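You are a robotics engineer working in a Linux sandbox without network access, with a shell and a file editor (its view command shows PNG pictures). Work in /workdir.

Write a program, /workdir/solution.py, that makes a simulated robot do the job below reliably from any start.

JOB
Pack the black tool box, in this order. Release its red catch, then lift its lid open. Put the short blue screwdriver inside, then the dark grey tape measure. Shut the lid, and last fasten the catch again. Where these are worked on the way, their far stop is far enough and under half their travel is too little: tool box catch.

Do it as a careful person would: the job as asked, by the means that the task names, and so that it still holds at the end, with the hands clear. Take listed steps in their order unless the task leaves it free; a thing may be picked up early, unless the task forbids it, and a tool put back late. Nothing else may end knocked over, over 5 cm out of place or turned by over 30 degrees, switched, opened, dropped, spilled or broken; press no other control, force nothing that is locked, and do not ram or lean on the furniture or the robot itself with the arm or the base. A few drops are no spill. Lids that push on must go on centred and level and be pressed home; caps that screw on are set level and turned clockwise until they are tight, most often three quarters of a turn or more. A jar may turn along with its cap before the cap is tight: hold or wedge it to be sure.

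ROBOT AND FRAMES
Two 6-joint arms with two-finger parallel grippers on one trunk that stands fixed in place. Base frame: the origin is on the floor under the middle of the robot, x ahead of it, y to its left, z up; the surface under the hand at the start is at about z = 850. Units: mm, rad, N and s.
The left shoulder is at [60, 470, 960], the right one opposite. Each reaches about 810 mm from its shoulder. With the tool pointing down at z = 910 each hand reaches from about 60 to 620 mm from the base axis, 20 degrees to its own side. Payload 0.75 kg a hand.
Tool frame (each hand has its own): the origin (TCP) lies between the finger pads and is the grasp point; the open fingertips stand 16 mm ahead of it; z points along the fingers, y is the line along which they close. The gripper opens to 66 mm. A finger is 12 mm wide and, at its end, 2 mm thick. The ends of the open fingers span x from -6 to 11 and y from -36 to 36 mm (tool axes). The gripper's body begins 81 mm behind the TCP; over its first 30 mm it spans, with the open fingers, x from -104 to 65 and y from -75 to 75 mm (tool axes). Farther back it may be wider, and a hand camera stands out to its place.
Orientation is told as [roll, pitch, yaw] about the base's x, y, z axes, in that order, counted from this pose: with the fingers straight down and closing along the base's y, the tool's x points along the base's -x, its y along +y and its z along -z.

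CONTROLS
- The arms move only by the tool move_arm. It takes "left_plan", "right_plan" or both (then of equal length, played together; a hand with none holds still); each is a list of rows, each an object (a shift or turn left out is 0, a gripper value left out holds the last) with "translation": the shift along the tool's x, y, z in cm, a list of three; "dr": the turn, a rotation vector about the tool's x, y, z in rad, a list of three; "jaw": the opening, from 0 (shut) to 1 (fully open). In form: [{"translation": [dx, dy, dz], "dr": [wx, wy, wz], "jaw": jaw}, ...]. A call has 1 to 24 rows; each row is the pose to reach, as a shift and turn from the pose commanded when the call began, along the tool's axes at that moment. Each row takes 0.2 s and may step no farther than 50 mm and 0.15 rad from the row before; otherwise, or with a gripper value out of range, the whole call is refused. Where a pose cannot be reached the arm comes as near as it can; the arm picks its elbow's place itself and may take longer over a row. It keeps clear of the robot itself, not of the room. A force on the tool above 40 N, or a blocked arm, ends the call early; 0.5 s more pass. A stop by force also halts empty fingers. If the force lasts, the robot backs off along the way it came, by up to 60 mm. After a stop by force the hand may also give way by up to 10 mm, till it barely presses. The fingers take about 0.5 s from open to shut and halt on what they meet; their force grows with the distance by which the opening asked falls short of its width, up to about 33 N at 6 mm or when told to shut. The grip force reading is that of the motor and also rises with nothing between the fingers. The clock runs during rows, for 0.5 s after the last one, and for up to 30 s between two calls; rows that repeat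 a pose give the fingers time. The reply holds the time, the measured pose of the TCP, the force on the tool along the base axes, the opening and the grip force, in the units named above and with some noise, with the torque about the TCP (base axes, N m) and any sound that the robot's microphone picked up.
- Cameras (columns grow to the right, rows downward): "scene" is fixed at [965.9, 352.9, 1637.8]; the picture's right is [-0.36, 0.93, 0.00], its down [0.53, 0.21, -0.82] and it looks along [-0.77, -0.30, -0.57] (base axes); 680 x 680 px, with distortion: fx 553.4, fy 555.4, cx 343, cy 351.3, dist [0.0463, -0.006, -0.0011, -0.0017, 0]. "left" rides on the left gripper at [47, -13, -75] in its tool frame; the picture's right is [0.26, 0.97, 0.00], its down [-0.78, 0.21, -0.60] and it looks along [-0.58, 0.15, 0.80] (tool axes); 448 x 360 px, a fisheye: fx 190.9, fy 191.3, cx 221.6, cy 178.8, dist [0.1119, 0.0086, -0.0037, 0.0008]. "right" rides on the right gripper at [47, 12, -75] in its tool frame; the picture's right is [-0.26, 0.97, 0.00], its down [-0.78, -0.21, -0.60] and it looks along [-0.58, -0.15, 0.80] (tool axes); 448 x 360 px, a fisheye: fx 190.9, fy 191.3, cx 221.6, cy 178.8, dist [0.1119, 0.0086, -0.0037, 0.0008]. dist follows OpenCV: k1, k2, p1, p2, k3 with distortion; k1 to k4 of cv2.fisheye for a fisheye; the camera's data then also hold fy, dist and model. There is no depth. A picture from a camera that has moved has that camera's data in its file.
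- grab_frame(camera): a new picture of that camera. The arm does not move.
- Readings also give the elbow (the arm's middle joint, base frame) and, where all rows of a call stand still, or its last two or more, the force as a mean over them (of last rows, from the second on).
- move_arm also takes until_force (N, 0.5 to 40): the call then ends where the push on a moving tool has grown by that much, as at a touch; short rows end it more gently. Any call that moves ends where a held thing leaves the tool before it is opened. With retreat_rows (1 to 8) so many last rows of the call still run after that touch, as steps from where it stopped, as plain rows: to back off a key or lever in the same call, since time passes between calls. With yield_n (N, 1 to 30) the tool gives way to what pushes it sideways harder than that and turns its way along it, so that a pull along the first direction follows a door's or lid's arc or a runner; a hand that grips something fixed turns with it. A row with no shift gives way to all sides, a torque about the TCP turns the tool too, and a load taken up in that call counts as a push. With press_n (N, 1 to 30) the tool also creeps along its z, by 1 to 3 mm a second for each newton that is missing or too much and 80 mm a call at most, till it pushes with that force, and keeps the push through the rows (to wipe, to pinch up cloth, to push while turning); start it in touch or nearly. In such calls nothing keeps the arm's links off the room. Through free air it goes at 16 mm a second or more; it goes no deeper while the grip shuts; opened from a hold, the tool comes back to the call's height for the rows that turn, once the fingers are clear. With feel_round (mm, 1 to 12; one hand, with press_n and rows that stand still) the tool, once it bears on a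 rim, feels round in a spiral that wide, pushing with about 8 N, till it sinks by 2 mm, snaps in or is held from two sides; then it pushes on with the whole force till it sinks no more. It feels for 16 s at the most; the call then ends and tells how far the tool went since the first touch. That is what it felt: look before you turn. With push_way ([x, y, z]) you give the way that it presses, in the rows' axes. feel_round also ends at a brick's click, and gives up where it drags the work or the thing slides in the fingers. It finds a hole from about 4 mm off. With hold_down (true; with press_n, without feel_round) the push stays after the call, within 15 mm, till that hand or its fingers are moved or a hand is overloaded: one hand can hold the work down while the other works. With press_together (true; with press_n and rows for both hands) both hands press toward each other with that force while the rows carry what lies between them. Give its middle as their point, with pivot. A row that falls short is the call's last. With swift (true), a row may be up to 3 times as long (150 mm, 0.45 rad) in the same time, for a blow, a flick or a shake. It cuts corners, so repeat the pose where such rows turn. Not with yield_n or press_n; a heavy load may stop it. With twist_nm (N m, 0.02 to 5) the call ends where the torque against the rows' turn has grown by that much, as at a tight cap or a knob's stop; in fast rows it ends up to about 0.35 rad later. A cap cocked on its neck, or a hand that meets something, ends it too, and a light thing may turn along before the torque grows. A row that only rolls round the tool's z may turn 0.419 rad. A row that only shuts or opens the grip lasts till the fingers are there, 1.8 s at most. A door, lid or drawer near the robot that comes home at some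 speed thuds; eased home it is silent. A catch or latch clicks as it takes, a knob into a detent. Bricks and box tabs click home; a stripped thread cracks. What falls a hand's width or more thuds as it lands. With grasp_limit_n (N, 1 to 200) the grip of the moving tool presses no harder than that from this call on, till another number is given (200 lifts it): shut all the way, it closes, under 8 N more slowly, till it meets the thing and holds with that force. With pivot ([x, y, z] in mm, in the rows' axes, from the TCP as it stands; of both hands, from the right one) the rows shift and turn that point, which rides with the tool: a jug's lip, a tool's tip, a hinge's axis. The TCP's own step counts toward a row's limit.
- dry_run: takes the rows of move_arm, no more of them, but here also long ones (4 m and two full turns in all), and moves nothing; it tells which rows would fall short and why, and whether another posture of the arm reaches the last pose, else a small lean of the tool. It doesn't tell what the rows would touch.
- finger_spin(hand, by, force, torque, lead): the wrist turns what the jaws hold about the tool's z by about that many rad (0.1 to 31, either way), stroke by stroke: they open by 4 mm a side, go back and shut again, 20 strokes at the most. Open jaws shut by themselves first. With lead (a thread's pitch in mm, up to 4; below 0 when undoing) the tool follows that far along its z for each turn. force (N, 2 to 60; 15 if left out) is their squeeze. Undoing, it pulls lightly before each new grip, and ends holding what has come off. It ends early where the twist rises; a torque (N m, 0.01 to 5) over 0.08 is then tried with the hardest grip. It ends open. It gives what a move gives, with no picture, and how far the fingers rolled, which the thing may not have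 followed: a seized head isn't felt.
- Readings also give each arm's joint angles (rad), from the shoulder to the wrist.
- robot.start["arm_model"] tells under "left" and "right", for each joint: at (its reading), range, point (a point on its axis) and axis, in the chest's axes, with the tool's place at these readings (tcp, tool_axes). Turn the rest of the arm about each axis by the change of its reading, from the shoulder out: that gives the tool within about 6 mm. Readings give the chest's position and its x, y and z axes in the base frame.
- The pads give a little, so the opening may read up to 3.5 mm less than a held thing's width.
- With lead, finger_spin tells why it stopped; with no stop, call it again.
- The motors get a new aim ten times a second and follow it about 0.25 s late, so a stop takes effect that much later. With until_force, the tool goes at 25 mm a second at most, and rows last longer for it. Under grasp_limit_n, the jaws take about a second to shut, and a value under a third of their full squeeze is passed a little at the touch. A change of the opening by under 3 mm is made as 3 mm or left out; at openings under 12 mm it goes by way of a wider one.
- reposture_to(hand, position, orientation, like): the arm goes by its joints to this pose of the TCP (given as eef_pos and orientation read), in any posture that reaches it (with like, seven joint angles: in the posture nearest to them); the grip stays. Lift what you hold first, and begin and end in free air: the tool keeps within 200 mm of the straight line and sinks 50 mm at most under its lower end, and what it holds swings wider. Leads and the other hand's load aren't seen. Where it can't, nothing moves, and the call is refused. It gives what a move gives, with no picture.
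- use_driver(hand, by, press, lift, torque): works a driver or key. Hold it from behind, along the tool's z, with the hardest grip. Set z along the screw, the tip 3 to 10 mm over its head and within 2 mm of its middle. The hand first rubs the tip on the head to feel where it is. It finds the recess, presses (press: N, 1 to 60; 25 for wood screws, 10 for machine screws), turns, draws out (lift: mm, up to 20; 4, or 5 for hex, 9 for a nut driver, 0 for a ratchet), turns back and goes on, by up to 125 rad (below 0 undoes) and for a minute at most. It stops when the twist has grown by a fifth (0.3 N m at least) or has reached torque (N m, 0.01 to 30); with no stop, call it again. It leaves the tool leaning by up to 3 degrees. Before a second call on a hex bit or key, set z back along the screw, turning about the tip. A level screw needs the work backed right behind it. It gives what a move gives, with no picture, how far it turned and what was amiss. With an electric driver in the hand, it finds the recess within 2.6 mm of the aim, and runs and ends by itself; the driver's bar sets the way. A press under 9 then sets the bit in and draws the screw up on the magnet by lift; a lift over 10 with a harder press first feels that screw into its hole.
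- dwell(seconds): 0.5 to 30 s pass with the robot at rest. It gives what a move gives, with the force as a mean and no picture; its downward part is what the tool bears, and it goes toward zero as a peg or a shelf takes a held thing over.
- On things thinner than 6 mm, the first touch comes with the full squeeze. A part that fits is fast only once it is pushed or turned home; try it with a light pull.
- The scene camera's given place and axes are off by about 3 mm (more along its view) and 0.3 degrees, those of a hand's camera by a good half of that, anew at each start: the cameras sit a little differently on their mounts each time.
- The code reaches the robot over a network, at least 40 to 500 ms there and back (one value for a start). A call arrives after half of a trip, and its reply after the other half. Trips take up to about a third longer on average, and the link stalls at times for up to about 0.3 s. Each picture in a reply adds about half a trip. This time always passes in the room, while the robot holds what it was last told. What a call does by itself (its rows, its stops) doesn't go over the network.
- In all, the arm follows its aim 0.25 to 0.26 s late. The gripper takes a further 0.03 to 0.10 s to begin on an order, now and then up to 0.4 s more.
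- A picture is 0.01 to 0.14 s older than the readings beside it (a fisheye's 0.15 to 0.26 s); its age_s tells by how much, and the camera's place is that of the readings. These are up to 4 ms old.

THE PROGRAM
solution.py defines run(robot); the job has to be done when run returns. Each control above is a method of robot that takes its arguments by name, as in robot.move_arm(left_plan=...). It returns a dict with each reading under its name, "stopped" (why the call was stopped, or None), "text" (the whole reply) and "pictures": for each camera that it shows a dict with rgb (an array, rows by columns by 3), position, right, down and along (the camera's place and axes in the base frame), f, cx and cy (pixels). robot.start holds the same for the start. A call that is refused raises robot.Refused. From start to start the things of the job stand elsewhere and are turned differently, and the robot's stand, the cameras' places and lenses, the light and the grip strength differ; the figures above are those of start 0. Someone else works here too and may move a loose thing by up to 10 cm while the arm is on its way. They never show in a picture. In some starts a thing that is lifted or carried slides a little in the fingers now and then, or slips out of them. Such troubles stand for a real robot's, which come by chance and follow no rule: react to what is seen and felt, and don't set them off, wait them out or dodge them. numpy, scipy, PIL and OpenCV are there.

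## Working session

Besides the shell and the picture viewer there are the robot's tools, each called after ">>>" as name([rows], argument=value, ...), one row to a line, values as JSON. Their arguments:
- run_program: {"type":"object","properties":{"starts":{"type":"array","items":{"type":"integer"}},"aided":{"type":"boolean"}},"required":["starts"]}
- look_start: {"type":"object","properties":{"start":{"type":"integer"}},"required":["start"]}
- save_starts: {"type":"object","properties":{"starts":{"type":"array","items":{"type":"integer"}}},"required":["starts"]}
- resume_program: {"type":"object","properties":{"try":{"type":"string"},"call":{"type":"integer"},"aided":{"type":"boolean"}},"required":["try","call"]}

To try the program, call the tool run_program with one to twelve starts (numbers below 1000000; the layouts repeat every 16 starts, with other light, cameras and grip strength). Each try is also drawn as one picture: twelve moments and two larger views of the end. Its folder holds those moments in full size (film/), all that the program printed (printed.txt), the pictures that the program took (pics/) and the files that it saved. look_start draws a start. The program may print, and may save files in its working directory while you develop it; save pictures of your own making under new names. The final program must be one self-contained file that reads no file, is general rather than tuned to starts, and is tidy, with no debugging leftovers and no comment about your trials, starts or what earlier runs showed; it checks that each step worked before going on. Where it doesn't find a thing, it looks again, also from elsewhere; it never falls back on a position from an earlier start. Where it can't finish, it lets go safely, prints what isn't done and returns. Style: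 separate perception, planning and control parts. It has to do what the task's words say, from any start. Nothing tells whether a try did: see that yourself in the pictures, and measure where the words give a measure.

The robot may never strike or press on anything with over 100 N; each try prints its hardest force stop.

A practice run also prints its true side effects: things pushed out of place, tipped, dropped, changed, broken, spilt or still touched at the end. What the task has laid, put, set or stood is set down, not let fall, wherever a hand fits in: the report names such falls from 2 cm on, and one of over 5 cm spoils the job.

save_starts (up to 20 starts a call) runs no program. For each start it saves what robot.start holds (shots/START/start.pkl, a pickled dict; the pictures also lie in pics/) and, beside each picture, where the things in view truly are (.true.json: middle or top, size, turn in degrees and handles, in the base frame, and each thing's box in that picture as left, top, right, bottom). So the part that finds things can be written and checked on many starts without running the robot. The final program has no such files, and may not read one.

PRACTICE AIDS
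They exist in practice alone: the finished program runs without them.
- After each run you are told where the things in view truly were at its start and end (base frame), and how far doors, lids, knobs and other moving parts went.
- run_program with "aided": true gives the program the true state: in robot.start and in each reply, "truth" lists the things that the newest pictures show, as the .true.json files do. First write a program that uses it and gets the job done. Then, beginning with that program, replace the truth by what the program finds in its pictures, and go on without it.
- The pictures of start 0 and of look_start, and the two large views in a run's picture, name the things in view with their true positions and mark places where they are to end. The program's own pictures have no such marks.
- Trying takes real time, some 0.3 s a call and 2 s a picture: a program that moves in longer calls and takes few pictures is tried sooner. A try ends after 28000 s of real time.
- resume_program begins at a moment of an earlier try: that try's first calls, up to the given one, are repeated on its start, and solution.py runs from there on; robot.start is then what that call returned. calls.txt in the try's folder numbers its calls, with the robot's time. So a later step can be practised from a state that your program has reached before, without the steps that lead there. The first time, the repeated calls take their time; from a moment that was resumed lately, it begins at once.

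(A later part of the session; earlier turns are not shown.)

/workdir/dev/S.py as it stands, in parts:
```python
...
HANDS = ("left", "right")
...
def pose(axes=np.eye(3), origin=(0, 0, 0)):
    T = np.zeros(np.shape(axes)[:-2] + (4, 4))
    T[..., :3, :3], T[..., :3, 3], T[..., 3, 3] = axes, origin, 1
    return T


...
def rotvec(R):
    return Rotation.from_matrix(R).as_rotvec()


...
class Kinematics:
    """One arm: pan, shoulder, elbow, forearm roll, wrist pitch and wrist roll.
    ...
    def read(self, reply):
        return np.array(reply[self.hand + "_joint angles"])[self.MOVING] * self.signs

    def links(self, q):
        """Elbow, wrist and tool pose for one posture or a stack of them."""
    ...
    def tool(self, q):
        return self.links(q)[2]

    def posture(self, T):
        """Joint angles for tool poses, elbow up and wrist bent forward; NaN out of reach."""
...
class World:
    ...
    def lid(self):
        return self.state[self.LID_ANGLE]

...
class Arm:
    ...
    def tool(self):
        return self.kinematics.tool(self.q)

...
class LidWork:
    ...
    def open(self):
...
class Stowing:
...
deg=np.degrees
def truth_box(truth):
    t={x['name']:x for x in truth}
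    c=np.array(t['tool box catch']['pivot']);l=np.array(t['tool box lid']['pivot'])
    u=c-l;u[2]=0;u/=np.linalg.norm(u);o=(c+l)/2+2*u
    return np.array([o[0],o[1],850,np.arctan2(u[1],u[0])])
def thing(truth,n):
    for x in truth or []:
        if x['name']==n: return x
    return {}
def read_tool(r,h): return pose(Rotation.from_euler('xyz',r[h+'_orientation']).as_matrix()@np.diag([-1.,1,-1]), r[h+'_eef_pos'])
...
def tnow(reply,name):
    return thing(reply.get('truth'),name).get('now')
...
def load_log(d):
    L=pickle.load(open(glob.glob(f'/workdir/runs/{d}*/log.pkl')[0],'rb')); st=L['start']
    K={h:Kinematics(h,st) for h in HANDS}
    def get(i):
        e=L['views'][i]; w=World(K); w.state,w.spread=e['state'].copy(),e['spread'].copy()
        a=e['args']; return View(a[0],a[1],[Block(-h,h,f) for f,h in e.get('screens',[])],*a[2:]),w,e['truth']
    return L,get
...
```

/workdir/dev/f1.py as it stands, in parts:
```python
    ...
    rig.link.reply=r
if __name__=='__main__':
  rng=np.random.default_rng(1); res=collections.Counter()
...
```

```bash
cd /workdir/dev; cat > tl.py <<'E'
from S import *
import re
def timeline(d,thr=3.5):
    L=pickle.load(open(glob.glob(f'/workdir/runs/{d}/log.pkl')[0],'rb'))
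    calls=iter(L['calls']); step=''; last=None; print('==',d)
    for l in open(f'/workdir/runs/{d}/notes.txt'):
        l=l.rstrip()
        if l.startswith('>'): step=l[2:]
        elif l.startswith('  view'): view=l.split()[1]
        elif l.startswith('  FIT'):
            m=re.match(r'  FIT \[([\d.]+), ([\d.]+), ([\d.]+)\]',l)
            if not m or float(m[1])<0.7 or float(m[3])>4: print('   ',step,'view',view,l)
        elif re.match(r'  c\d',l):
            r=next(calls)[2]; t=r.get('truth'); msg=''
            if t and thing(t,'tool box catch') and thing(t,'tool box lid'):
                b=truth_box(t)
                if last is not None:
                    dd=b-last; dd[3]=deg((dd[3]+np.pi)%(2*np.pi)-np.pi)
                    if np.hypot(dd[0],dd[1])+2*abs(dd[3])>thr: msg=f'BOX {dd[0]:.0f},{dd[1]:.0f},{dd[3]:.1f}'
                last=b
            if r['stopped']: msg+=' STOP'
            if 'OOR' in l: msg+=' OOR'
            if "['" in l: msg+=' '+l[l.index("['"):l.index("']")][-40:]
            w=l.split()
            if msg: print('   ',step,w[0],w[2],w[3],msg,'lid',w[-1])
if __name__=='__main__':
    for d in sys.argv[1:]:
        for p in sorted(glob.glob('/workdir/runs/'+d)): timeline(p.split('/')[-1])
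E
python3 tl.py '010_start3[3-9]'
```

```text
== 010_start33
    _swing_handle right c35 r rows2 BOX 15,1,0.0 lid 13.5
    _swing_handle right c36 r rows2 BOX 13,-2,-1.1 lid 9.2
    _take_edge left 105 view 10   FIT [0.65, 69.65, 5.02] [9.7, 70.0] err [-28.8, 3.4, 1.2]
    _confirm left 105 view 11   FIT [0.94, 78.3, 4.65] [105.0, 70.0] err [-22.4, 0.1, -1.2]
    _take_handle right 0 view 21   FIT [0.75, 37.74, 4.18] [13.7, 70.0] err [-9.0, 1.0, 0.2]
    _swing_handle right c95 r rows20  ['heard: thud lid -0.0
    _push 0 c109 l rows2 BOX -1,-3,0.6 lid -0.0
== 010_start34
    _swing_handle right c34 r rows2 BOX 7,-1,-0.0 lid 15.4
    _swing_handle right c35 r rows2 BOX 19,-7,0.9 lid 7.2
    _swing_handle right c36 r rows2 BOX 14,-6,-0.3 lid 2.3
    _take_edge left 105 view 9   FIT [0.23, 16.79, 2.34] [17.5, 70.0] err [-42.1, 9.5, -1.0]
    _swing_handle right c40 r rows17 BOX -6,-1,-0.8 ['heard: thud lid -0.0
    _swing_handle right c41 r rows2 BOX -12,5,-1.4 lid -0.0
    _swing_handle right c42 r rows2 BOX -17,10,-0.6 lid -0.0
    _swing_handle left c63 l rows9 BOX 7,-2,-0.6 STOP lid 14.5
    _put c88 l rows2  STOP lid 105.0
    _swing_handle left c122 r rows7 BOX -15,-28,7.1 lid 12.2
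    _swing_handle left c123 l rows22 BOX 0,-4,0.0 STOP lid 11.4
    _confirm left 0 view 28   FIT [0.2, 8.11, 1.09] [0.0, 70.1] err [7.9, 35.7, -6.1]
    _confirm left 0 c128 r rows18 BOX -11,-16,-1.4 ['heard: thud lid -0.0
== 010_start36
    _swing_handle right c35 r rows2 BOX 15,-1,0.6 lid 13.5
    _swing_handle right c36 r rows2 BOX 16,-5,-1.1 lid 8.9
    _take_edge left 105 view 10   FIT [0.57, 60.95, 4.47] [10.0, 70.0] err [-28.5, 0.2, 0.2]
    _confirm left 105 view 11   FIT [0.58, 47.8, 1.7] [105.0, 70.0] err [-30.6, -0.4, -0.5]
    _take_edge left 22 view 20   FIT [0.45, 30.33, 1.24] [105.0, 70.0] err [-30.6, -0.4, -0.5]
    _swing_handle right c117 l rows7 BOX 8,28,-3.9 lid 11.2
    _swing_handle right c118 r rows16 BOX -1,6,-0.3 STOP lid 9.8
    _confirm right 0 view 30   FIT [0.44, 24.43, 5.2] [-0.0, 68.5] err [0.3, -39.5, 1.2]
    _confirm right 0 c122 l rows18 BOX -9,31,0.6 ['heard: thud lid -0.0
    _push 0 c145 l rows2 BOX -0,-3,0.6 lid -0.0
== 010_start37
    _swing_handle right c32 r rows2 BOX 18,-3,0.3 lid 11.2
    _swing_handle right c33 r rows2 BOX 16,-7,-2.3 lid 6.5
    _take_edge left 105 view 10   FIT [0.23, 20.87, 2.16] [17.1, 70.0] err [-30.7, 2.6, 1.9]
    _swing_handle right c37 r rows18 BOX -4,-4,-1.1 lid -0.0
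    _swing_handle right c38 r rows2 BOX -8,3,-0.8 lid -0.0
    _swing_handle right c39 r rows2 BOX -14,7,0.0 lid -0.0
    _swing_handle right c64 r rows9 BOX 3,0,0.3 lid 18.0
    _swing_handle right c66 r rows2 BOX 16,-3,-0.3 lid 11.9
    _swing_handle right c67 r rows2 BOX 15,-5,-1.4 lid 7.4
    _take_edge left 105 view 19   FIT [0.56, 57.26, 5.42] [9.0, 69.4] err [-26.6, 5.5, 1.7]
    _confirm left 105 view 20   FIT [0.46, 31.54, 2.36] [105.0, 69.4] err [-24.4, 2.5, 0.3]
    _swing_handle right c146 r rows17  ['heard: thud lid -0.0
== 010_start38
    _swing_handle right c34 r rows14 BOX 12,1,0.8 lid 13.2
    _swing_handle right c37 r rows2 BOX 16,-1,0.6 lid 9.2
    _take_edge left 105 view 10   FIT [0.6, 64.92, 4.21] [10.3, 70.0] err [-26.3, -2.5, -0.6]
    _swing_edge left c48 l rows7 BOX -3,2,1.1 lid 105.0
    _confirm left 105 view 11   FIT [0.94, 67.24, 5.42] [105.0, 70.0] err [-15.6, -6.8, -3.4]
    _pick screwdriver  left c58 l rows7  STOP lid 105.0
    _take_handle right 0 view 24   FIT [0.8, 51.81, 5.1] [16.7, 70.0] err [0.6, -3.6, -0.9]
    _swing_handle right c101 r rows10  STOP lid 17.5
    _swing_handle right c103 r rows23 BOX -1,-4,-0.3 lid -0.0
    _swing_handle right c104 r rows2 BOX -3,-0,-0.3 lid -0.0
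    _swing_handle right c106 r rows2 BOX -4,-0,-0.3 lid -0.0
    _push 0 c143 r rows2 BOX 13,-3,1.7 lid -0.0
    _push 0 c172 r rows5 BOX 4,-4,1.1 lid -0.0
    _push 0 c173 r rows2 BOX 7,-5,1.5 lid -0.0
    _push 0 c198 r rows6 BOX 3,-1,0.3 lid -0.0
    _push 0 c199 r rows2 BOX 12,-3,1.4 lid -0.0
== 010_start39
    _swing_handle right c29 r rows9 BOX 4,0,0.3 lid 17.7
    _swing_handle right c30 r rows2 BOX 3,2,0.0 lid 16.7
    _swing_handle right c31 r rows2 BOX 9,2,-0.1 lid 11.9
    _swing_handle right c32 r rows2 BOX 9,3,-1.1 lid 7.9
    _take_edge left 105 view 10   FIT [0.59, 57.41, 5.36] [8.7, 70.0] err [-15.3, 1.3, 0.9]
    _confirm left 105 view 11   FIT [0.92, 82.16, 5.52] [105.0, 70.0] err [-6.6, -0.3, -0.7]
    _take_handle right 0 view 21   FIT [0.75, 37.84, 4.07] [13.6, 70.0] err [3.9, 3.3, 0.6]
    _swing_handle right c90 r rows2 BOX 3,0,0.3 lid 13.0
    _swing_handle right c93 l rows7 BOX 1,20,-3.1 STOP lid 7.5
    _swing_handle right c94 r rows18 BOX -13,-1,-2.3 lid 6.9
    _swing_handle right c95 r rows2 BOX -4,-1,-0.6 lid 7.0
    _swing_handle right c96 r rows2 BOX -6,-1,-1.7 lid 7.2
    _swing_handle right c97 r rows2 BOX -5,1,-0.9 lid 7.5
    _confirm right 0 view 22   FIT [0.33, 12.72, 2.25] [-0.0, 70.0] err [22.7, -14.4, 9.9]
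    _confirm right 0 c102 l rows8 BOX -3,47,-3.6 lid 5.1
    _confirm right 0 c103 l rows19 BOX -12,41,-0.3 ['heard: thud lid -0.0
    _push 0 c125 l rows2 BOX 0,-3,0.6 lid -0.0
```

```bash
cd /workdir/dev; cat > hd.py <<'E'
from S import *
d,a,b=sys.argv[1],int(sys.argv[2]),int(sys.argv[3])
L=pickle.load(open(f'/workdir/runs/{d}/log.pkl','rb'))
ls=[l for l in open(f'/workdir/runs/{d}/notes.txt') if l.startswith('  c')]
for l,(n,kw,r) in zip(ls,L['calls']):
    c=int(l.split()[0][1:])
    if a<=c<=b:
        h='left' if 'left_plan' in kw else 'right'; t=r['truth']; lid=thing(t,'tool box lid'); bx=thing(t,'tool box')
        T=read_tool(r,h); row=kw[h+'_plan'][-1]
        print(c,h[0],'cmd',(T[:3,:3]@np.array(row['translation'])*10).round(0),'pos',np.round(r[h+'_eef_pos']),'z',T[:3,2].round(2),'F',np.round(r[h+'_ft_force']),'gap',r[h+'_finger_gap'],'| handle',lid.get('handles'),lid.get('now'),'box',bx.get('centre'),bx.get('tilt'), 'q',deg(r[h+'_joint angles']).round()[[1,3,5]])
E
python3 hd.py 010_start33 31 38; python3 hd.py 010_start34 31 42;  python3 hd.py 010_start38 32 38
```

```text
31 r cmd [3. 3. 4.] pos [ 332.  -73. 1045.] z [-0.27  0.26 -0.93] F [-13. -13.  -8.] gap 40.0 | handle [[332.0, -52.0, 1034.0]] -0.0 box [336.0, -51.0, 912.0] 0 q [24. 62. 93.]
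32 r cmd [-0.  0.  0.] pos [ 332.  -72. 1045.] z [-0.27  0.26 -0.93] F [ 7.  7. 11.] gap 8.9 | handle [[332.0, -52.0, 1034.0]] -0.0 box [336.0, -51.0, 912.0] 0 q [24. 62. 94.]
33 r cmd [27. -1. 35.] pos [ 357.  -72. 1070.] z [-0.16  0.24 -0.96] F [-13.  -9.  -8.] gap 8.1 | handle [[359.0, -50.0, 1064.0]] 18.7 box [336.0, -51.0, 912.0] 0 q [26. 53. 97.]
34 r cmd [ 5. -2. -6.] pos [ 360.  -72. 1072.] z [-0.2   0.26 -0.95] F [-21. -16. -10.] gap 8.1 | handle [[361.0, -49.0, 1066.0]] 19.9 box [336.0, -51.0, 912.0] 0 q [28. 50. 99.]
35 r cmd [ 4. -1. -6.] pos [ 365.  -72. 1063.] z [-0.25  0.25 -0.93] F [-20. -13.  -9.] gap 8.1 | handle [[365.0, -50.0, 1057.0]] 13.5 box [351.0, -51.0, 912.0] 0 q [ 30.  48. 101.]
36 r cmd [ 7. -4. -6.] pos [ 372.  -75. 1057.] z [-0.29  0.26 -0.92] F [-22. -15. -13.] gap 8.1 | handle [[373.0, -52.0, 1050.0]] 9.2 box [365.0, -52.0, 912.0] 0 q [ 32.  46. 103.]
37 l cmd [ -12. -183.  280.] pos [ 312.  179. 1019.] z [-0.44 -0.9  -0.02] F [ 4. -0.  5.] gap 55.9 | handle [[373.0, -52.0, 1050.0]] 9.2 box [365.0, -52.0, 912.0] 0 q [ 16. 117.  95.]
31 r cmd [ 1. -1.  2.] pos [ 418.  -74. 1033.] z [ 0.05  0.35 -0.93] F [16. 14.  4.] gap 39.9 | handle [[422.0, -52.0, 1034.0]] -0.0 box [426.0, -52.0, 912.0] 0 q [24. 64. 76.]
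32 r cmd [-0. -0.  0.] pos [ 418.  -74. 1033.] z [ 0.05  0.35 -0.94] F [ 2.  2. -4.] gap 9.1 | handle [[422.0, -52.0, 1034.0]] -0.0 box [426.0, -53.0, 912.0] 0 q [24. 64. 76.]
33 r cmd [34. -4. 21.] pos [ 444.  -77. 1060.] z [ 0.15  0.32 -0.94] F [-26. -20. -16.] gap 9.1 | handle [[446.0, -55.0, 1061.0]] 16.5 box [428.0, -52.0, 912.0] 0 q [26. 55. 79.]
34 r cmd [  8.  -6. -10.] pos [ 449.  -78. 1058.] z [ 0.11  0.34 -0.94] F [-26. -15. -12.] gap 9.1 | handle [[451.0, -56.0, 1060.0]] 15.4 box [435.0, -53.0, 912.0] 0 q [28. 53. 81.]
35 r cmd [ 4. -2. -9.] pos [ 456.  -82. 1045.] z [ 0.06  0.33 -0.94] F [-28. -16. -16.] gap 8.7 | handle [[459.0, -60.0, 1047.0]] 7.2 box [454.0, -59.0, 912.0] 0 q [31. 50. 84.]
36 r cmd [ 8. -7. -9.] pos [ 463.  -87. 1036.] z [ 0.01  0.34 -0.94] F [-28. -15. -15.] gap 8.7 | handle [[466.0, -65.0, 1039.0]] 2.3 box [467.0, -66.0, 912.0] 0 q [33. 48. 86.]
37 l cmd [ 118. -239.  242.] pos [ 448.  192. 1020.] z [-0.46 -0.88  0.06] F [-14.   4.   3.] gap 55.9 | handle [[466.0, -65.0, 1039.0]] 2.4 box [467.0, -66.0, 912.0] 0 q [ 38.  82. 105.]
39 l cmd [33. 64. -7.] pos [ 484.  251. 1012.] z [-0.46 -0.89  0.07] F [-22.   1.   3.] gap 55.9 | handle [[466.0, -65.0, 1039.0]] 2.5 box [467.0, -66.0, 912.0] 0 q [ 44.  74. 112.]
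40 r cmd [-24.   9. -23.] pos [ 456.  -89. 1028.] z [ 0.34  0.3  -0.89] F [24. 14. 14.] gap 8.4 | handle [[457.0, -67.0, 1034.0]] -0.0 box [461.0, -67.0, 912.0] 0 q [20. 73. 60.]
41 r cmd [-13.   8.  10.] pos [ 444.  -85. 1028.] z [ 0.36  0.29 -0.88] F [22. 13.  8.] gap 8.4 | handle [[445.0, -62.0, 1034.0]] -0.0 box [449.0, -63.0, 912.0] 0 q [19. 75. 58.]
42 r cmd [-14.   8.  10.] pos [ 427.  -74. 1028.] z [ 0.38  0.3  -0.87] F [20. 15.  4.] gap 8.4 | handle [[428.0, -52.0, 1034.0]] -0.0 box [432.0, -53.0, 912.0] 0 q [17. 78. 56.]
32 r cmd [ -1.  25. -48.] pos [ 425.  -52. 1035.] z [ 0.01  0.53 -0.85] F [4. 1. 8.] gap 39.9 | handle [[420.0, -34.0, 1034.0]] -0.0 box [424.0, -34.0, 912.0] 0 q [25. 66. 69.]
33 r cmd [ 0.  0. -0.] pos [ 423.  -51. 1033.] z [ 0.01  0.53 -0.85] F [2. 1. 7.] gap 9.6 | handle [[422.0, -33.0, 1034.0]] -0.0 box [426.0, -33.0, 912.0] 0 q [25. 66. 69.]
34 r cmd [24.  0. 62.] pos [ 453.  -49. 1055.] z [ 0.1   0.51 -0.86] F [ 8.  7. -5.] gap 9.0 | handle [[452.0, -31.0, 1056.0]] 13.2 box [438.0, -32.0, 912.0] 0 q [28. 57. 71.]
35 r cmd [ 10.  -5. -26.] pos [ 458.  -51. 1060.] z [ 0.07  0.53 -0.85] F [-26. -15. -14.] gap 9.3 | handle [[458.0, -33.0, 1062.0]] 16.9 box [438.0, -33.0, 912.0] 0 q [29. 54. 73.]
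36 r cmd [ 2. -0. -5.] pos [ 458.  -51. 1060.] z [ 0.05  0.53 -0.85] F [-26. -15.  -9.] gap 9.0 | handle [[458.0, -33.0, 1062.0]] 17.0 box [438.0, -33.0, 912.0] 0 q [30. 52. 75.]
37 r cmd [ 2. -0. -8.] pos [ 462.  -52. 1047.] z [ 0.01  0.52 -0.86] F [-28. -16. -14.] gap 9.0 | handle [[462.0, -34.0, 1050.0]] 9.2 box [454.0, -34.0, 912.0] 0 q [33. 50. 78.]
38 l cmd [ 136. -187.  223.] pos [ 418.  224. 1030.] z [-0.32 -0.94  0.14] F [5. 0. 5.] gap 56.1 | handle [[462.0, -34.0, 1050.0]] 9.2 box [454.0, -34.0, 912.0] 0 q [ 29. 102. 103.]
```

```bash
cd /workdir/dev; python3 tl.py '010_start4*' 009_start0 | grep -v '_swing_handle .* rows2 BOX'; grep -n -A32 '> _push 0' ../runs/010_start38/notes.txt | head -60 | cut -c1-170
```

```text
== 010_start40
    _swing_handle left c96 r rows7 BOX -1,-19,5.0 lid 10.9
    _swing_handle left c97 l rows17 BOX -2,-7,1.4 STOP lid 10.3
    _confirm left 0 view 22   FIT [0.58, 25.95, 5.07] [0.0, 70.0] err [8.5, 23.9, -3.6]
    _push 0 c101 r rows18 BOX -12,-26,-0.9 ['heard: thud lid -0.0
    _push 0 view 23   FIT [0.45, 28.36, 3.7] [0.0, 70.0] err [18.9, 54.8, -2.1]
== 010_start41
    _swing_handle left c31 l rows9 BOX 3,-2,0.0 lid 18.7
    _take_edge right 105 view 10   FIT [0.28, 25.75, 1.96] [13.7, 70.0] err [-37.7, -2.8, -0.8]
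    _swing_handle left c38 l rows15 BOX -4,3,1.1 ['heard: thud lid -0.0
    _swing_handle left c64 l rows9 BOX 7,-2,-0.6 lid 14.6
    _take_edge right 105 view 19   FIT [0.23, 15.55, 3.0] [19.8, 68.7] err [-47.4, -8.1, -3.3]
    _swing_handle left c71 l rows19 BOX -9,4,0.8 lid -0.0
    _take_edge left 105 view 28   FIT [0.73, 75.01, 4.29] [8.7, 68.8] err [-19.2, -5.0, -1.3]
    _swing_handle right c158 r rows22 BOX 4,2,0.0 ['heard: thud lid -0.0
    _push 0 c169 l rows2 BOX -0,-3,0.6 lid -0.0
== 010_start42
    _take_edge right 105 view 10   FIT [0.44, 39.33, 4.47] [16.7, 70.0] err [-31.3, -1.1, 1.4]
    _swing_handle left c39 l rows18 BOX -2,3,0.6 ['heard: thud lid -0.0
    _take_edge right 105 view 19   FIT [0.79, 87.12, 5.75] [9.7, 69.2] err [-27.9, 2.2, 0.8]
    _put c95 l rows2  STOP lid 105.0
    _pick tape measure  right c111 r rows7  STOP lid 105.0
    _take_handle left 0 view 33   FIT [0.81, 36.65, 5.04] [15.0, 69.2] err [-10.5, -0.8, -0.4]
    _swing_handle left c146 r rows7 BOX 11,-25,2.8 lid 11.8
    _swing_handle left c147 l rows17 BOX -1,-5,0.5 STOP lid 10.0
    _swing_handle left c152 r rows18 BOX -7,-27,0.0 ['heard: thud lid -0.0
    _push 0 c172 l rows13 BOX 1,-4,0.8 lid -0.0
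== 010_start43
    _swing_handle right c28 r rows9 BOX 6,3,0.0 lid 14.1
    _take_edge left 105 view 9   FIT [0.3, 20.18, 2.82] [17.8, 70.1] err [-50.3, 2.7, 0.5]
    _swing_handle right c35 r rows17 BOX -10,-4,-1.4 lid -0.0
    _swing_handle right c60 r rows9 BOX 4,1,0.3 lid 16.8
    _take_edge left 105 view 16   FIT [0.32, 23.96, 1.65] [17.6, 67.9] err [-54.0, 8.2, 1.3]
    _swing_handle right c67 r rows16 BOX -7,-3,-1.1 ['heard: thud lid -0.0
== 010_start45
== 010_start47
    _take_edge right 105 view 10   FIT [0.56, 60.23, 5.28] [9.9, 70.0] err [-30.3, -1.9, -1.2]
    _confirm right 105 view 11   FIT [0.58, 49.52, 1.82] [105.0, 70.0] err [-30.5, 0.2, -0.2]
    _take_edge right 22 view 20   FIT [0.48, 28.9, 1.6] [105.0, 70.0] err [-30.4, 0.3, -0.2]
    _swing_handle left c111 r rows7 BOX -2,-23,3.7 lid 13.5
    _swing_handle left c112 l rows16 BOX -8,-7,3.1 lid 9.0
    _confirm left 0 view 30   FIT [0.24, 7.5, 2.82] [-0.0, 64.8] err [32.7, 33.5, -16.2]
    _confirm left 0 c120 r rows18 BOX -7,-42,-2.6 ['heard: thud lid -0.0
    _push 0 c141 r rows2 BOX 2,-2,0.6 lid -0.0
== 009_start0
    _swing_handle left c31 l rows12 BOX -3,1,0.3 lid 10.0
    _swing_handle left c90 l rows17  ['heard: thud lid -0.0
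176:> _push 0
177-  c110 move_arm l rows18 t251 pos[300.0, 471.0, 1177.0] F[1.0, -0.0, -9.0] gap55.8 g0.1 stop=None   70.0 -0.0
178-  c111 move_arm r rows24 t257 pos[355.0, -20.0, 1091.0] F[-9.0, -22.0, -11.0] gap43.5 g0.1 stop=None   70.0 -0.0
179-  c112 move_arm r rows23 t263 pos[288.0, 3.0, 947.0] F[1.0, 8.0, 6.0] gap43.5 g0.0 stop=None   70.0 -0.0
180-  view 26 right
181-  FIT [0.93, 86.22, 2.08] [0.0, 70.9] err [2.4, -2.5, -0.4]
182-  c114 move_arm r rows6 t265 pos[309.0, -16.0, 928.0] F[0.0, 7.0, 5.0] gap43.5 g0.2 stop=None   70.0 -0.0
183-  c115 move_arm r rows2 t266 pos[308.0, -15.0, 926.0] F[-2.0, -11.0, 2.0] gap43.5 g0.0 stop=None   70.0 -0.0
184-  c116 move_arm r rows14 t270 pos[308.0, -33.0, 987.0] F[8.0, 36.0, 3.0] gap44.7 g3.1 stop=None   -0.0 -0.0
185-  c117 move_arm r rows2 t271 pos[307.0, -36.0, 988.0] F[4.0, 21.0, -6.0] gap44.7 g3.0 stop=None   -0.0 -0.0
186-  c118 move_arm r rows2 t272 pos[308.0, -38.0, 991.0] F[-2.0, -1.0, -10.0] gap44.4 g1.9 stop=None   -0.0 -0.0
187-  c119 move_arm r rows7 t274 pos[288.0, -12.0, 1010.0] F[-0.0, -4.0, -9.0] gap43.5 g0.1 stop=None   0.0 -0.0
188-> _measure right
189-  view 27 right
190-  c121 move_arm r rows16 t279 pos[396.0, -280.0, 1139.0] F[14.0, 14.0, 10.0] gap43.5 g0.1 stop=None   0.0 -0.0
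191-  c122 move_arm r rows15 t283 pos[307.0, -467.0, 1187.0] F[12.0, 0.0, 11.0] gap43.5 g0.1 stop=None   0.0 -0.0
192-  view 28 scene
193-> find_box 
194-  view 29 scene
195-  c125 move_arm l rows11 t294 pos[429.0, 223.0, 1144.0] F[-23.0, 16.0, -20.0] gap65.7 g0.0 stop=None   0.0 -0.0
196-  view 30 left
197-  FIT [0.84, 41.12, 1.44] [0.0, 63.7] err [2.7, -4.1, -0.6]
198-  c127 move_arm l rows12 t298 pos[316.0, -10.0, 1068.0] F[13.0, -20.0, 7.0] gap65.7 g0.1 stop=None   0.0 -0.0
199-  view 31 left
200-  FIT [0.91, 101.38, 2.49] [0.0, 63.4] err [2.1, -3.5, -0.5]
201-  c129 move_arm l rows14 t302 pos[366.0, 248.0, 1111.0] F[0.0, -1.0, -8.0] gap65.7 g0.0 stop=None   0.0 -0.0
202-  view 32 left
203-  FIT [0.79, 43.32, 1.16] [0.0, 63.5] err [2.2, -3.5, -0.5]
204-  c131 move_arm l rows13 t306 pos[296.0, 471.0, 1184.0] F[12.0, -1.0, 12.0] gap65.7 g0.1 stop=None   0.0 -0.0
205-  c132 move_arm r rows12 t310 pos[450.0, -304.0, 1139.0] F[-8.0, -5.0, -4.0] gap65.4 g0.1 stop=None   0.0 -0.0
206-  view 33 right
207-  FIT [0.94, 46.38, 1.49] [0.0, 63.3] err [2.8, -3.0, -0.4]
208-  c134 move_arm r rows9 t313 pos[333.0, -108.0, 1108.0] F[-12.0, -18.0, -11.0] gap65.4 g0.0 stop=None   0.0 -0.0
--
215:> _push 0
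216-  c139 move_arm r rows17 t325 pos[312.0, -151.0, 1169.0] F[-9.0, -16.0, -13.0] gap43.5 g0.2 stop=None   0.0 -0.0
217-  c140 move_arm r rows16 t329 pos[281.0, -6.0, 950.0] F[-4.0, -9.0, 2.0] gap43.5 g0.1 stop=None   0.0 -0.0
218-  view 36 right
219-  FIT [0.81, 62.94, 1.67] [0.0, 62.5] err [2.9, -2.6, -0.5]
220-  c142 move_arm r rows6 t332 pos[294.0, -16.0, 930.0] F[-8.0, 4.0, 7.0] gap43.5 g0.0 stop=None   0.0 -0.0
221-  c143 move_arm r rows2 t333 pos[307.0, -23.0, 930.0] F[-9.0, -10.0, 4.0] gap43.2 g0.1 stop=None   -0.0 -0.0
222-  c144 move_arm r rows2 t334 pos[307.0, -23.0, 930.0] F[-10.0, -28.0, 0.0] gap43.8 g1.2 stop=None   0.0 -0.0
223-  c145 move_arm r rows2 t335 pos[307.0, -22.0, 930.0] F[-10.0, -34.0, -1.0] gap44.4 g2.0 stop=None   0.1 -0.0
224-  c146 move_arm r rows2 t337 pos[308.0, -21.0, 926.0] F[4.0, 23.0, -3.0] gap43.5 g0.1 stop=None   0.8 -0.0
225-  c147 move_arm r rows14 t340 pos[306.0, -42.0, 988.0] F[6.0, 29.0, 1.0] gap43.5 g0.0 stop=None   1.2 -0.0
226-  c148 move_arm r rows2 t341 pos[306.0, -43.0, 990.0] F[6.0, 28.0, 2.0] gap43.5 g0.0 stop=None   1.2 -0.0
227-  c149 move_arm r rows7 t343 pos[282.0, -18.0, 1008.0] F[1.0, -2.0, -9.0] gap43.5 g0.1 stop=None   1.2 -0.0
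228-> _measure right
229-  view 37 right
230-  c151 move_arm r rows17 t348 pos[380.0, -268.0, 1150.0] F[14.0, 13.0, 10.0] gap43.5 g0.0 stop=None   1.2 -0.0
231-  c152 move_arm r rows16 t352 pos[307.0, -467.0, 1186.0] F[12.0, 2.0, 12.0] gap43.5 g0.0 stop=None   1.2 -0.0
232-  view 38 scene
233-> find_box 
234-  view 39 scene
235-  c155 move_arm l rows11 t363 pos[434.0, 217.0, 1140.0] F[-22.0, 16.0, -17.0] gap65.7 g0.2 stop=None   1.2 -0.0
236-  view 40 left
237-  FIT [0.89, 42.89, 0.78] [0.0, 60.6] err [2.8, -3.5, -0.4]
238-  c157 move_arm l rows12 t366 pos[329.0, -19.0, 1068.0] F[12.0, -23.0, 8.0] gap65.7 g0.0 stop=None   1.2 -0.0
239-  view 41 left
240-  FIT [0.92, 97.78, 1.46] [-0.0, 60.5] err [2.8, -3.3, -0.4]
```

```bash
cd /workdir/runs; grep -h -B5 -A3 'stop=stopped' 010_start38/notes.txt 010_start42/notes.txt 010_start34/notes.txt | grep -v '^  view' | sed 's/(the readings.*)//' | cut -c1-200; python3 - <<'E'
import pickle
L=pickle.load(open('/workdir/runs/010_start38/log.pkl','rb'))
for n,kw,r in L['calls']:
    if r['stopped']: print(r['text'][:900]); break
E
```

```text
  c54 move_arm l rows4 t123 pos[435.0, 336.0, 927.0] F[4.0, -0.0, 7.0] gap54.9 g0.0 stop=None   70.0 105.0
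  SEE scre [438.0, 333.0, 866.0] 111.0 0 [([441.0, 324.0], 110, 33, 0.63, 1.0), ([442.0, 324.0], 110, 33, 0.63, 1.0)]
  c56 move_arm l rows8 t126 pos[436.0, 337.0, 870.0] F[4.0, -2.0, 7.0] gap54.9 g0.2 stop=None   70.0 105.0
  c57 move_arm l rows4 t128 pos[436.0, 337.0, 869.0] F[6.0, -3.0, 9.0] gap33.6 g23.7 stop=None   70.0 105.0
  c58 move_arm l rows7 t130 pos[435.0, 336.0, 936.0] F[0.0, 0.0, -0.0] gap0.0 g19.2 stop=stopped in row 7 (left hand): the held thing left the tool; the commanded pose is now the measured one   70.0 1
  c59 move_arm l rows3 t132 pos[435.0, 336.0, 936.0] F[-1.0, -0.0, 1.0] gap55.2 g0.0 stop=None   70.0 105.0
  c60 move_arm l rows8 t134 pos[435.0, 336.0, 1002.0] F[-1.0, -1.0, -9.0] gap55.2 g0.0 stop=None   70.0 105.0
--
  FIT [0.8, 51.81, 5.1] [16.7, 70.0] err [0.6, -3.6, -0.9]
  c99 move_arm r rows10 t226 pos[475.0, -49.0, 1062.0] F[3.0, 3.0, 8.0] gap39.6 g0.0 stop=None   70.0 15.2
  c100 move_arm r rows3 t228 pos[473.0, -48.0, 1061.0] F[-1.0, -0.0, 7.0] gap9.3 g24.7 stop=None   70.0 15.6
> _swing_handle right 
  c101 move_arm r rows10 t231 pos[477.0, -46.0, 1063.0] F[1.0, 2.0, 6.0] gap9.3 g24.1 stop=stopped in row 10 (right hand): the force on the tool passed its limit at 40 N ; the commanded pose is now th
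  lid est 18.1
  c102 move_arm l rows7 t233 pos[436.0, 223.0, 1030.0] F[-17.0, 1.0, 4.0] gap55.8 g0.0 stop=None   70.0 15.3
> _lower_handle right
--
  c91 move_arm l rows7 t211 pos[302.0, 320.0, 943.0] F[1.0, -2.0, -11.0] gap33.3 g32.6 stop=None   70.0 105.0
> _put 
  c92 move_arm l rows19 t216 pos[354.0, 232.0, 1062.0] F[-10.0, 7.0, -8.0] gap33.3 g33.2 stop=None   70.0 105.0
  c93 move_arm l rows19 t220 pos[296.0, 163.0, 1032.0] F[-9.0, 15.0, -8.0] gap33.3 g32.9 stop=None   70.0 105.0
  c94 move_arm l rows17 t225 pos[316.0, 104.0, 893.0] F[-5.0, 16.0, 19.0] gap33.3 g33.1 stop=None   70.0 105.0
  c95 move_arm l rows2 t226 pos[316.0, 104.0, 893.0] F[-7.0, 12.0, -3.0] gap33.3 g32.9 stop=stopped in row 2 (left hand): the force on the tool passed its limit at 40 N ; the commanded pose is now the
  c96 move_arm l rows3 t228 pos[316.0, 103.0, 893.0] F[4.0, -4.0, 2.0] gap47.1 g0.1 stop=None   70.0 105.0
  c97 move_arm l rows10 t230 pos[295.0, 163.0, 1028.0] F[1.0, -0.0, -8.0] gap47.1 g0.0 stop=None   70.0 105.0
--
  c106 move_arm r rows12 t249 pos[393.0, -286.0, 890.0] F[1.0, 1.0, 7.0] gap54.0 g0.1 stop=None   70.0 105.0
  c107 move_arm r rows2 t250 pos[394.0, -289.0, 889.0] F[2.0, 2.0, 4.0] gap54.0 g0.0 stop=None   70.0 105.0
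  c108 move_arm r rows2 t252 pos[393.0, -288.0, 890.0] F[2.0, 0.0, -3.0] gap54.0 g0.0 stop=None   70.0 105.0
  c109 move_arm r rows2 t253 pos[394.0, -288.0, 890.0] F[0.0, 1.0, -8.0] gap54.0 g0.0 stop=None   70.0 105.0
  c110 move_arm r rows4 t254 pos[394.0, -287.0, 890.0] F[1.0, 2.0, 0.0] gap32.4 g32.7 stop=None   70.0 105.0
  c111 move_arm r rows7 t257 pos[394.0, -286.0, 957.0] F[-1.0, -0.0, 1.0] gap0.0 g25.8 stop=stopped in row 7 (right hand): the held thing left the tool; the commanded pose is now the measured one   70
  c112 move_arm r rows3 t258 pos[394.0, -286.0, 957.0] F[0.0, 0.0, 2.0] gap54.0 g0.1 stop=None   70.0 105.0
  c113 move_arm r rows8 t261 pos[395.0, -286.0, 1022.0] F[-0.0, -0.0, -10.0] gap54.0 g0.0 stop=None   70.0 105.0
--
  c145 move_arm l rows2 t338 pos[369.0, 65.0, 1056.0] F[-18.0, 8.0, 6.0] gap8.4 g33.0 stop=None   70.0 16.1
  lid est 15.1
  c146 move_arm r rows7 t341 pos[324.0, -174.0, 1020.0] F[1.0, 31.0, 2.0] gap55.8 g1.2 stop=None   70.0 11.8
> _lower_handle left
> _swing_handle left 
  c147 move_arm l rows17 t342 pos[364.0, 54.0, 1034.0] F[-17.0, 20.0, -14.0] gap6.0 g32.6 stop=stopped in row 4 (left hand): the force on the tool passed its limit at 40 N ; the commanded pose is now 
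  c148 move_arm l rows3 t344 pos[364.0, 54.0, 1041.0] F[-5.0, 5.0, -1.0] gap39.9 g0.0 stop=None   70.0 9.7
  c149 move_arm l rows3 t345 pos[364.0, 54.0, 1040.0] F[-5.0, 5.0, -1.0] gap39.9 g0.1 stop=None   70.0 9.7
  c150 move_arm l rows6 t347 pos[367.0, 53.0, 1057.0] F[4.0, -6.0, 7.0] gap39.9 g0.1 stop=None   70.0 9.6
--
  FIT [0.77, 47.66, 0.87] [-0.0, 70.1] err [-2.1, -2.0, 0.5]
  c60 move_arm l rows7 t141 pos[430.0, -36.0, 1037.0] F[-16.0, 20.0, -7.0] gap39.9 g0.1 stop=None   70.0 -0.0
  c61 move_arm l rows2 t142 pos[430.0, -37.0, 1037.0] F[-15.0, 20.0, -7.0] gap39.9 g0.1 stop=None   70.0 -0.0
  c62 move_arm l rows3 t144 pos[430.0, -38.0, 1037.0] F[-16.0, 20.0, -2.0] gap11.8 g23.7 stop=None   70.0 -0.0
> _swing_handle left 
  c63 move_arm l rows9 t147 pos[455.0, -45.0, 1063.0] F[7.0, -8.0, 5.0] gap11.8 g24.1 stop=stopped in row 9 (left hand): the force on the tool passed its limit at 40 N ; the commanded pose is now the 
  lid est 17.2
> _take_edge right 105
  c64 move_arm r rows17 t151 pos[378.0, -300.0, 1031.0] F[5.0, -0.0, 5.0] gap55.9 g0.1 stop=None   70.0 13.7
--
  c84 move_arm l rows4 t200 pos[444.0, 403.0, 872.0] F[-1.0, -1.0, 6.0] gap34.6 g23.9 stop=None   70.0 105.0
  c85 move_arm l rows7 t202 pos[442.0, 404.0, 938.0] F[1.0, -1.0, -10.0] gap34.6 g23.6 stop=None   70.0 105.0
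> _put 
  c86 move_arm l rows12 t205 pos[408.0, 100.0, 1032.0] F[-19.0, 21.0, -11.0] gap34.6 g23.6 stop=None   70.0 105.0
  c87 move_arm l rows16 t209 pos[439.0, 58.0, 897.0] F[6.0, -9.0, 27.0] gap34.6 g24.3 stop=None   70.0 105.0
  c88 move_arm l rows2 t211 pos[439.0, 57.0, 898.0] F[-9.0, 9.0, -3.0] gap34.6 g24.1 stop=stopped in row 2 (left hand): the force on the tool passed its limit at 40 N ; the commanded pose is now the m
  c89 move_arm l rows3 t212 pos[439.0, 57.0, 898.0] F[5.0, -5.0, 3.0] gap46.4 g0.1 stop=None   70.0 105.0
  c90 move_arm l rows10 t215 pos[410.0, 100.0, 1025.0] F[-0.0, -0.0, -9.0] gap46.4 g0.0 stop=None   70.0 105.0
--
  c121 move_arm l rows2 t296 pos[459.0, -48.0, 1056.0] F[-24.0, 23.0, -1.0] gap11.4 g23.8 stop=None   70.0 13.2
  lid est 14.5
  c122 move_arm r rows7 t298 pos[375.0, -286.0, 1030.0] F[-9.0, 23.0, 0.0] gap56.2 g2.0 stop=None   70.0 12.2
> _lower_handle left
> _swing_handle left 
  c123 move_arm l rows22 t300 pos[442.0, -68.0, 1050.0] F[-22.0, 24.0, -11.0] gap9.5 g23.8 stop=stopped in row 5 (left hand): the force on the tool passed its limit at 40 N ; the commanded pose is now
  lid est 7.8
  c124 move_arm l rows3 t302 pos[441.0, -68.0, 1051.0] F[-16.0, 18.0, -10.0] gap40.7 g0.0 stop=None   70.0 11.1
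  c125 move_arm l rows8 t304 pos[433.0, -29.0, 1099.0] F[22.0, -26.0, 10.0] gap40.7 g0.1 stop=None   70.0 11.1
clock: 130.0
left_eef_pos: [435.0, 336.5, 936.2]
left_orientation: [0.054, 0.002, 2.02]
left_ft_force: [0.2, 0.0, -0.3]
left_moment: [0.07, 0.12, -0.03]
left_finger_gap: 0.0
left_grip_force: 19.2
left_joint angles: [0.323, 0.222, 0.0, 1.703, 0.042, 1.255, 2.328]
left_elbow: [177.9, 430.9, 1239.9]
right_eef_pos: [309.0, -466.3, 1183.6]
right_orientation: [0.012, -0.017, 0.014]
right_ft_force: [1.9, -0.1, 1.3]
right_moment: [0.03, 0.03, 0.01]
right_finger_gap: 39.9
right_grip_force: 0.0
right_joint angles: [0.005, -0.293, 0.0, 1.456, 0.014, 1.962, -0.005]
right_elbow: [30.0, -470.1, 1263.9]
left joints allow a turn about the tool's z of: [5.236, -0.698]
chest position: [0.0, 0.1, 959.9]
chest axes: [[1.0, 0.0, 0.0], [0.0, 1.0, 0.0], [0.0, 0.0, 1.0]]
stopped in row 7 (left hand): the held thing left the tool; the commanded pose is now the measured one
```

```bash
cd /workdir/dev; cat > fr.py <<'E'
from S import *
rows=[]
def jac(k,q):
    T=k.tool(q); D=k.tool(q+1e-5*np.eye(6))
    return np.vstack([((D[:,:3,3]-T[:3,3])/1e-5/1000).T,(rotvec(D[:,:3,:3]@T[:3,:3].T)/1e-5).T])
for p in sorted(glob.glob('/workdir/runs/010_*/log.pkl')):
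    L=pickle.load(open(p,'rb')); K={h:Kinematics(h,L['start']) for h in HANDS}; taus={h:[] for h in HANDS}
    for n,kw,r in L['calls']:
        h='left' if 'left_plan' in kw else 'right'
        if len(kw[h+'_plan'])<11 or r['stopped']: continue
        q=K[h].read(r); w=np.r_[r[h+'_ft_force'],r[h+'_moment']]
        taus[h].append(jac(K[h],q).T@w); rows.append((deg(q[2]),np.linalg.norm(w[:3]),deg(q[4]),K[h].links(q)[1][:2]-K[h].shoulder[:2]))
    print(p.split('/')[-2],[np.percentile(np.abs(taus[h]),75,axis=0).round(2).tolist() for h in HANDS])
print(K['left'].lengths)
e=np.array([r[0] for r in rows]);F=np.array([r[1] for r in rows])
for a in range(30,150,10):
    m=(e>=a)&(e<a+10)
    if m.any(): print(a,m.sum(),np.percentile(F[m],[50,90,100]).round())
E
python3 fr.py
```

```text
010_start33 [[0.74, 2.81, 4.06, 0.83, 2.74, 0.05], [0.38, 2.05, 4.35, 0.39, 2.74, 0.07]]
010_start34 [[0.94, 2.6, 5.74, 0.34, 3.94, 0.08], [1.69, 2.74, 4.96, 1.0, 3.56, 0.07]]
010_start36 [[0.61, 2.21, 3.2, 0.78, 2.52, 0.06], [0.32, 2.34, 4.26, 0.3, 2.37, 0.06]]
010_start37 [[0.9, 2.72, 5.16, 0.62, 3.81, 0.1], [0.56, 2.36, 6.14, 0.36, 3.74, 0.07]]
010_start38 [[1.17, 3.35, 4.9, 0.87, 4.23, 0.08], [1.82, 2.29, 5.52, 0.52, 4.6, 0.06]]
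010_start39 [[1.78, 2.71, 5.35, 0.94, 3.78, 0.07], [0.5, 1.75, 4.1, 0.29, 2.95, 0.06]]
010_start40 [[0.8, 2.28, 4.88, 0.59, 2.87, 0.09], [0.97, 3.17, 2.36, 0.88, 3.04, 0.06]]
010_start41 [[1.61, 2.98, 5.96, 0.56, 4.31, 0.07], [0.5, 1.92, 4.85, 0.33, 3.32, 0.09]]
010_start42 [[0.68, 1.98, 4.65, 0.47, 2.99, 0.09], [1.36, 2.29, 4.14, 1.01, 3.07, 0.05]]
010_start43 [[1.01, 2.28, 5.43, 0.41, 4.24, 0.07], [0.62, 2.22, 5.18, 0.33, 4.01, 0.06]]
010_start45 [[1.77, 1.94, 3.8, 0.85, 2.65, 0.07], [0.42, 2.45, 5.03, 0.51, 4.32, 0.05]]
010_start47 [[0.81, 2.1, 4.31, 0.44, 2.71, 0.08], [1.03, 2.41, 4.18, 0.86, 3.18, 0.06]]
[305.83900994 300.00923319 199.81301259]
30 8 [32. 33. 35.]
40 25 [27. 31. 32.]
50 48 [22. 30. 37.]
60 62 [19. 26. 32.]
70 63 [18. 28. 31.]
80 207 [11. 18. 37.]
90 46 [14. 21. 25.]
100 47 [ 8. 17. 24.]
110 38 [12. 17. 22.]
120 20 [ 7. 15. 15.]
130 7 [11. 13. 15.]
140 1 [14. 14. 14.]
```

```bash
cd /workdir/dev; cat > hl.py <<'E'
from S import *
for d in sorted(glob.glob('/workdir/runs/%s/log.pkl'%sys.argv[1])):
    L=pickle.load(open(d,'rb')); K={h:Kinematics(h,L['start']) for h in HANDS}
    ls=[l for l in open(d.replace('log.pkl','notes.txt')) if l.startswith('  c') or l.startswith('>')]
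    calls=iter(L['calls']); prev=L['start']; first=False; n=0
    for l in ls:
        if l[0]=='>': first='_swing_handle' in l; continue
        _,kw,r=next(calls); h='left' if 'left_plan' in kw else 'right'
        if first and abs(tnow(prev,'tool box lid') or 0)<1:
            k=K[h]; q0=k.read(prev); q1=k.read(r); T0=k.tool(q0); row=kw[h+'_plan'][-1]
            T1=T0@pose(Rotation.from_rotvec(row['dr']).as_matrix(),np.array(row['translation'])*10)
            b0,b1=truth_box(prev['truth']),truth_box(r['truth'])
            print(d.split('/')[-2][4:],h[0],'q',deg(q0[[1,2,4]]).round(),'cmd dq',deg(k.posture(T1)-q0)[[0,1,2,4]].round(1),'act',deg(q1-q0)[[0,1,2,4]].round(1),'cmd',(T1-T0)[:3,3].round(),'act',(k.tool(q1)-T0)[:3,3].round(),'lid',tnow(r,'tool box lid'),'box',(b1-b0)[:2].round(),'F',round(np.linalg.norm(r[h+'_ft_force'])),'S' if r['stopped'] else '')
        first=False; prev=r
E
python3 hl.py '0[01][09]_*'
```

```text
start0 l q [34. 50. 69.] cmd dq [-4.1 -2.1 -4.9  5.4] act [-3.   0.3 -4.2  4.7] cmd [-31.  -5.  46.] act [-15.  -3.  17.] lid 10.0 box [-3.  1.] F 16 
start11 r q [29. 60. 64.] cmd dq [ -0.9   2.6 -10.5   1.4] act [-0.4  3.1 -9.7  1.6] cmd [35. -2. 40.] act [30.  2. 29.] lid 17.6 box [5. 2.] F 34 
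start33 r q [24. 62. 94.] cmd dq [ -0.4   1.8 -10.1   2.9] act [ 0.   2.2 -9.5  3.4] cmd [31. -1. 31.] act [26. -0. 25.] lid 18.7 box [0. 0.] F 18 
start34 r q [24. 64. 76.] cmd dq [-0.7  3.8 -9.6  3.1] act [-0.2  2.  -8.4  3.1] cmd [36. -5. 18.] act [25. -2. 27.] lid 16.5 box [2. 0.] F 36 
start34 l q [33. 53. 58.] cmd dq [ 1.2  2.9 -9.7  1.4] act [  0.5   3.6 -10.2   2.6] cmd [32. -1. 34.] act [24. -7. 27.] lid 14.5 box [ 7. -2.] F 12 S
start36 r q [ 25.  60. 100.] cmd dq [ -0.6   1.8 -10.    3.7] act [ -0.2   2.5 -10.3   4.5] cmd [32. -3. 32.] act [28. -1. 28.] lid 19.9 box [-0.  0.] F 35 
start37 r q [27. 58. 95.] cmd dq [ -0.4   2.8 -12.5   4.2] act [  0.1   3.2 -11.3   4.4] cmd [33. -1. 38.] act [27.  0. 28.] lid 18.8 box [1. 0.] F 37 
start37 r q [28. 56. 96.] cmd dq [ -0.3   2.8 -11.6   3.8] act [ -0.1   2.8 -10.7   3.9] cmd [33. -3. 32.] act [28. -2. 27.] lid 18.0 box [3. 0.] F 27 
start38 r q [25. 66. 69.] cmd dq [ -0.6   0.2 -10.4   1.7] act [-0.3  3.2 -9.7  2.5] cmd [31. -1. 58.] act [30.  2. 22.] lid 13.2 box [12.  1.] F 12 
start39 r q [ 23.  64. 100.] cmd dq [ -0.2   2.2 -10.8   1.4] act [ 0.1  2.6 -9.8  1.7] cmd [32.  6. 33.] act [27.  7. 25.] lid 17.7 box [4. 0.] F 31 
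start40 l q [24. 67. 71.] cmd dq [ 1.   4.  -9.5  1.7] act [ 0.3  2.1 -8.4  1.9] cmd [38. -2. 15.] act [27. -3. 26.] lid 17.5 box [ 2. -1.] F 31 
start41 l q [26. 63. 66.] cmd dq [ 1.2  2.  -9.1  0.5] act [ 0.4  2.5 -8.4  0.8] cmd [37.  1. 37.] act [30. -4. 26.] lid 18.7 box [ 3. -2.] F 35 
start41 l q [28. 60. 66.] cmd dq [ 1.   2.3 -9.9  1.7] act [ 0.1  2.9 -9.2  2.3] cmd [35.  2. 37.] act [26. -3. 25.] lid 14.6 box [ 7. -2.] F 36 
start41 l q [37. 44. 74.] cmd dq [ -6.6 -15.5  31.2 -31.4] act [ -4.5 -15.   30.1 -32.3] cmd [-32.  -9.  -8.] act [-9.  5. -4.] lid -0.0 box [-9.  4.] F 30 
start41 r q [31. 56. 66.] cmd dq [ -0.9   2.9 -11.1   2.1] act [ -0.4   3.4 -10.3   2.3] cmd [35. -1. 39.] act [29.  3. 28.] lid 18.0 box [3. 1.] F 36 
start42 l q [27. 57. 99.] cmd dq [  1.1   4.6 -11.2   4.3] act [  0.5   2.8 -10.6   4.3] cmd [38.  1. 16.] act [29. -1. 29.] lid 19.4 box [ 2. -1.] F 34 
start42 l q [21. 67. 87.] cmd dq [  0.4   1.6 -10.3   3.6] act [ 0.2  2.1 -9.7  4.1] cmd [33.  1. 39.] act [29.  0. 31.] lid 20.1 box [1. 0.] F 24 
start43 r q [27. 63. 63.] cmd dq [-0.9  2.2 -9.7  1.2] act [-0.1  2.6 -8.5  1.7] cmd [35. -3. 40.] act [25.  3. 26.] lid 14.1 box [6. 3.] F 29 
start43 r q [36. 48. 70.] cmd dq [  5.7 -14.4  28.8 -29.4] act [  3.8 -13.7  27.3 -30. ] cmd [-32.   9.  -5.] act [-11.  -3.   0.] lid -0.0 box [-10.  -4.] F 27 
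start43 r q [27. 63. 61.] cmd dq [-1.   2.  -9.3  1.5] act [-0.5  2.9 -8.9  2.5] cmd [34. -5. 40.] act [27. -0. 25.] lid 16.8 box [4. 1.] F 23 
start45 r q [18. 71. 94.] cmd dq [ 0.4 -0.4 -6.3 10.5] act [ 0.2  0.4 -5.9 10. ] cmd [-32.   2.  40.] act [-28.   1.  32.] lid 19.4 box [-0. -0.] F 26 
start47 l q [27. 57. 94.] cmd dq [  0.5   2.6 -12.5   4.1] act [  0.2   3.3 -12.    4.3] cmd [34.  2. 38.] act [31. -0. 29.] lid 20.9 box [ 1. -1.] F 29 
```

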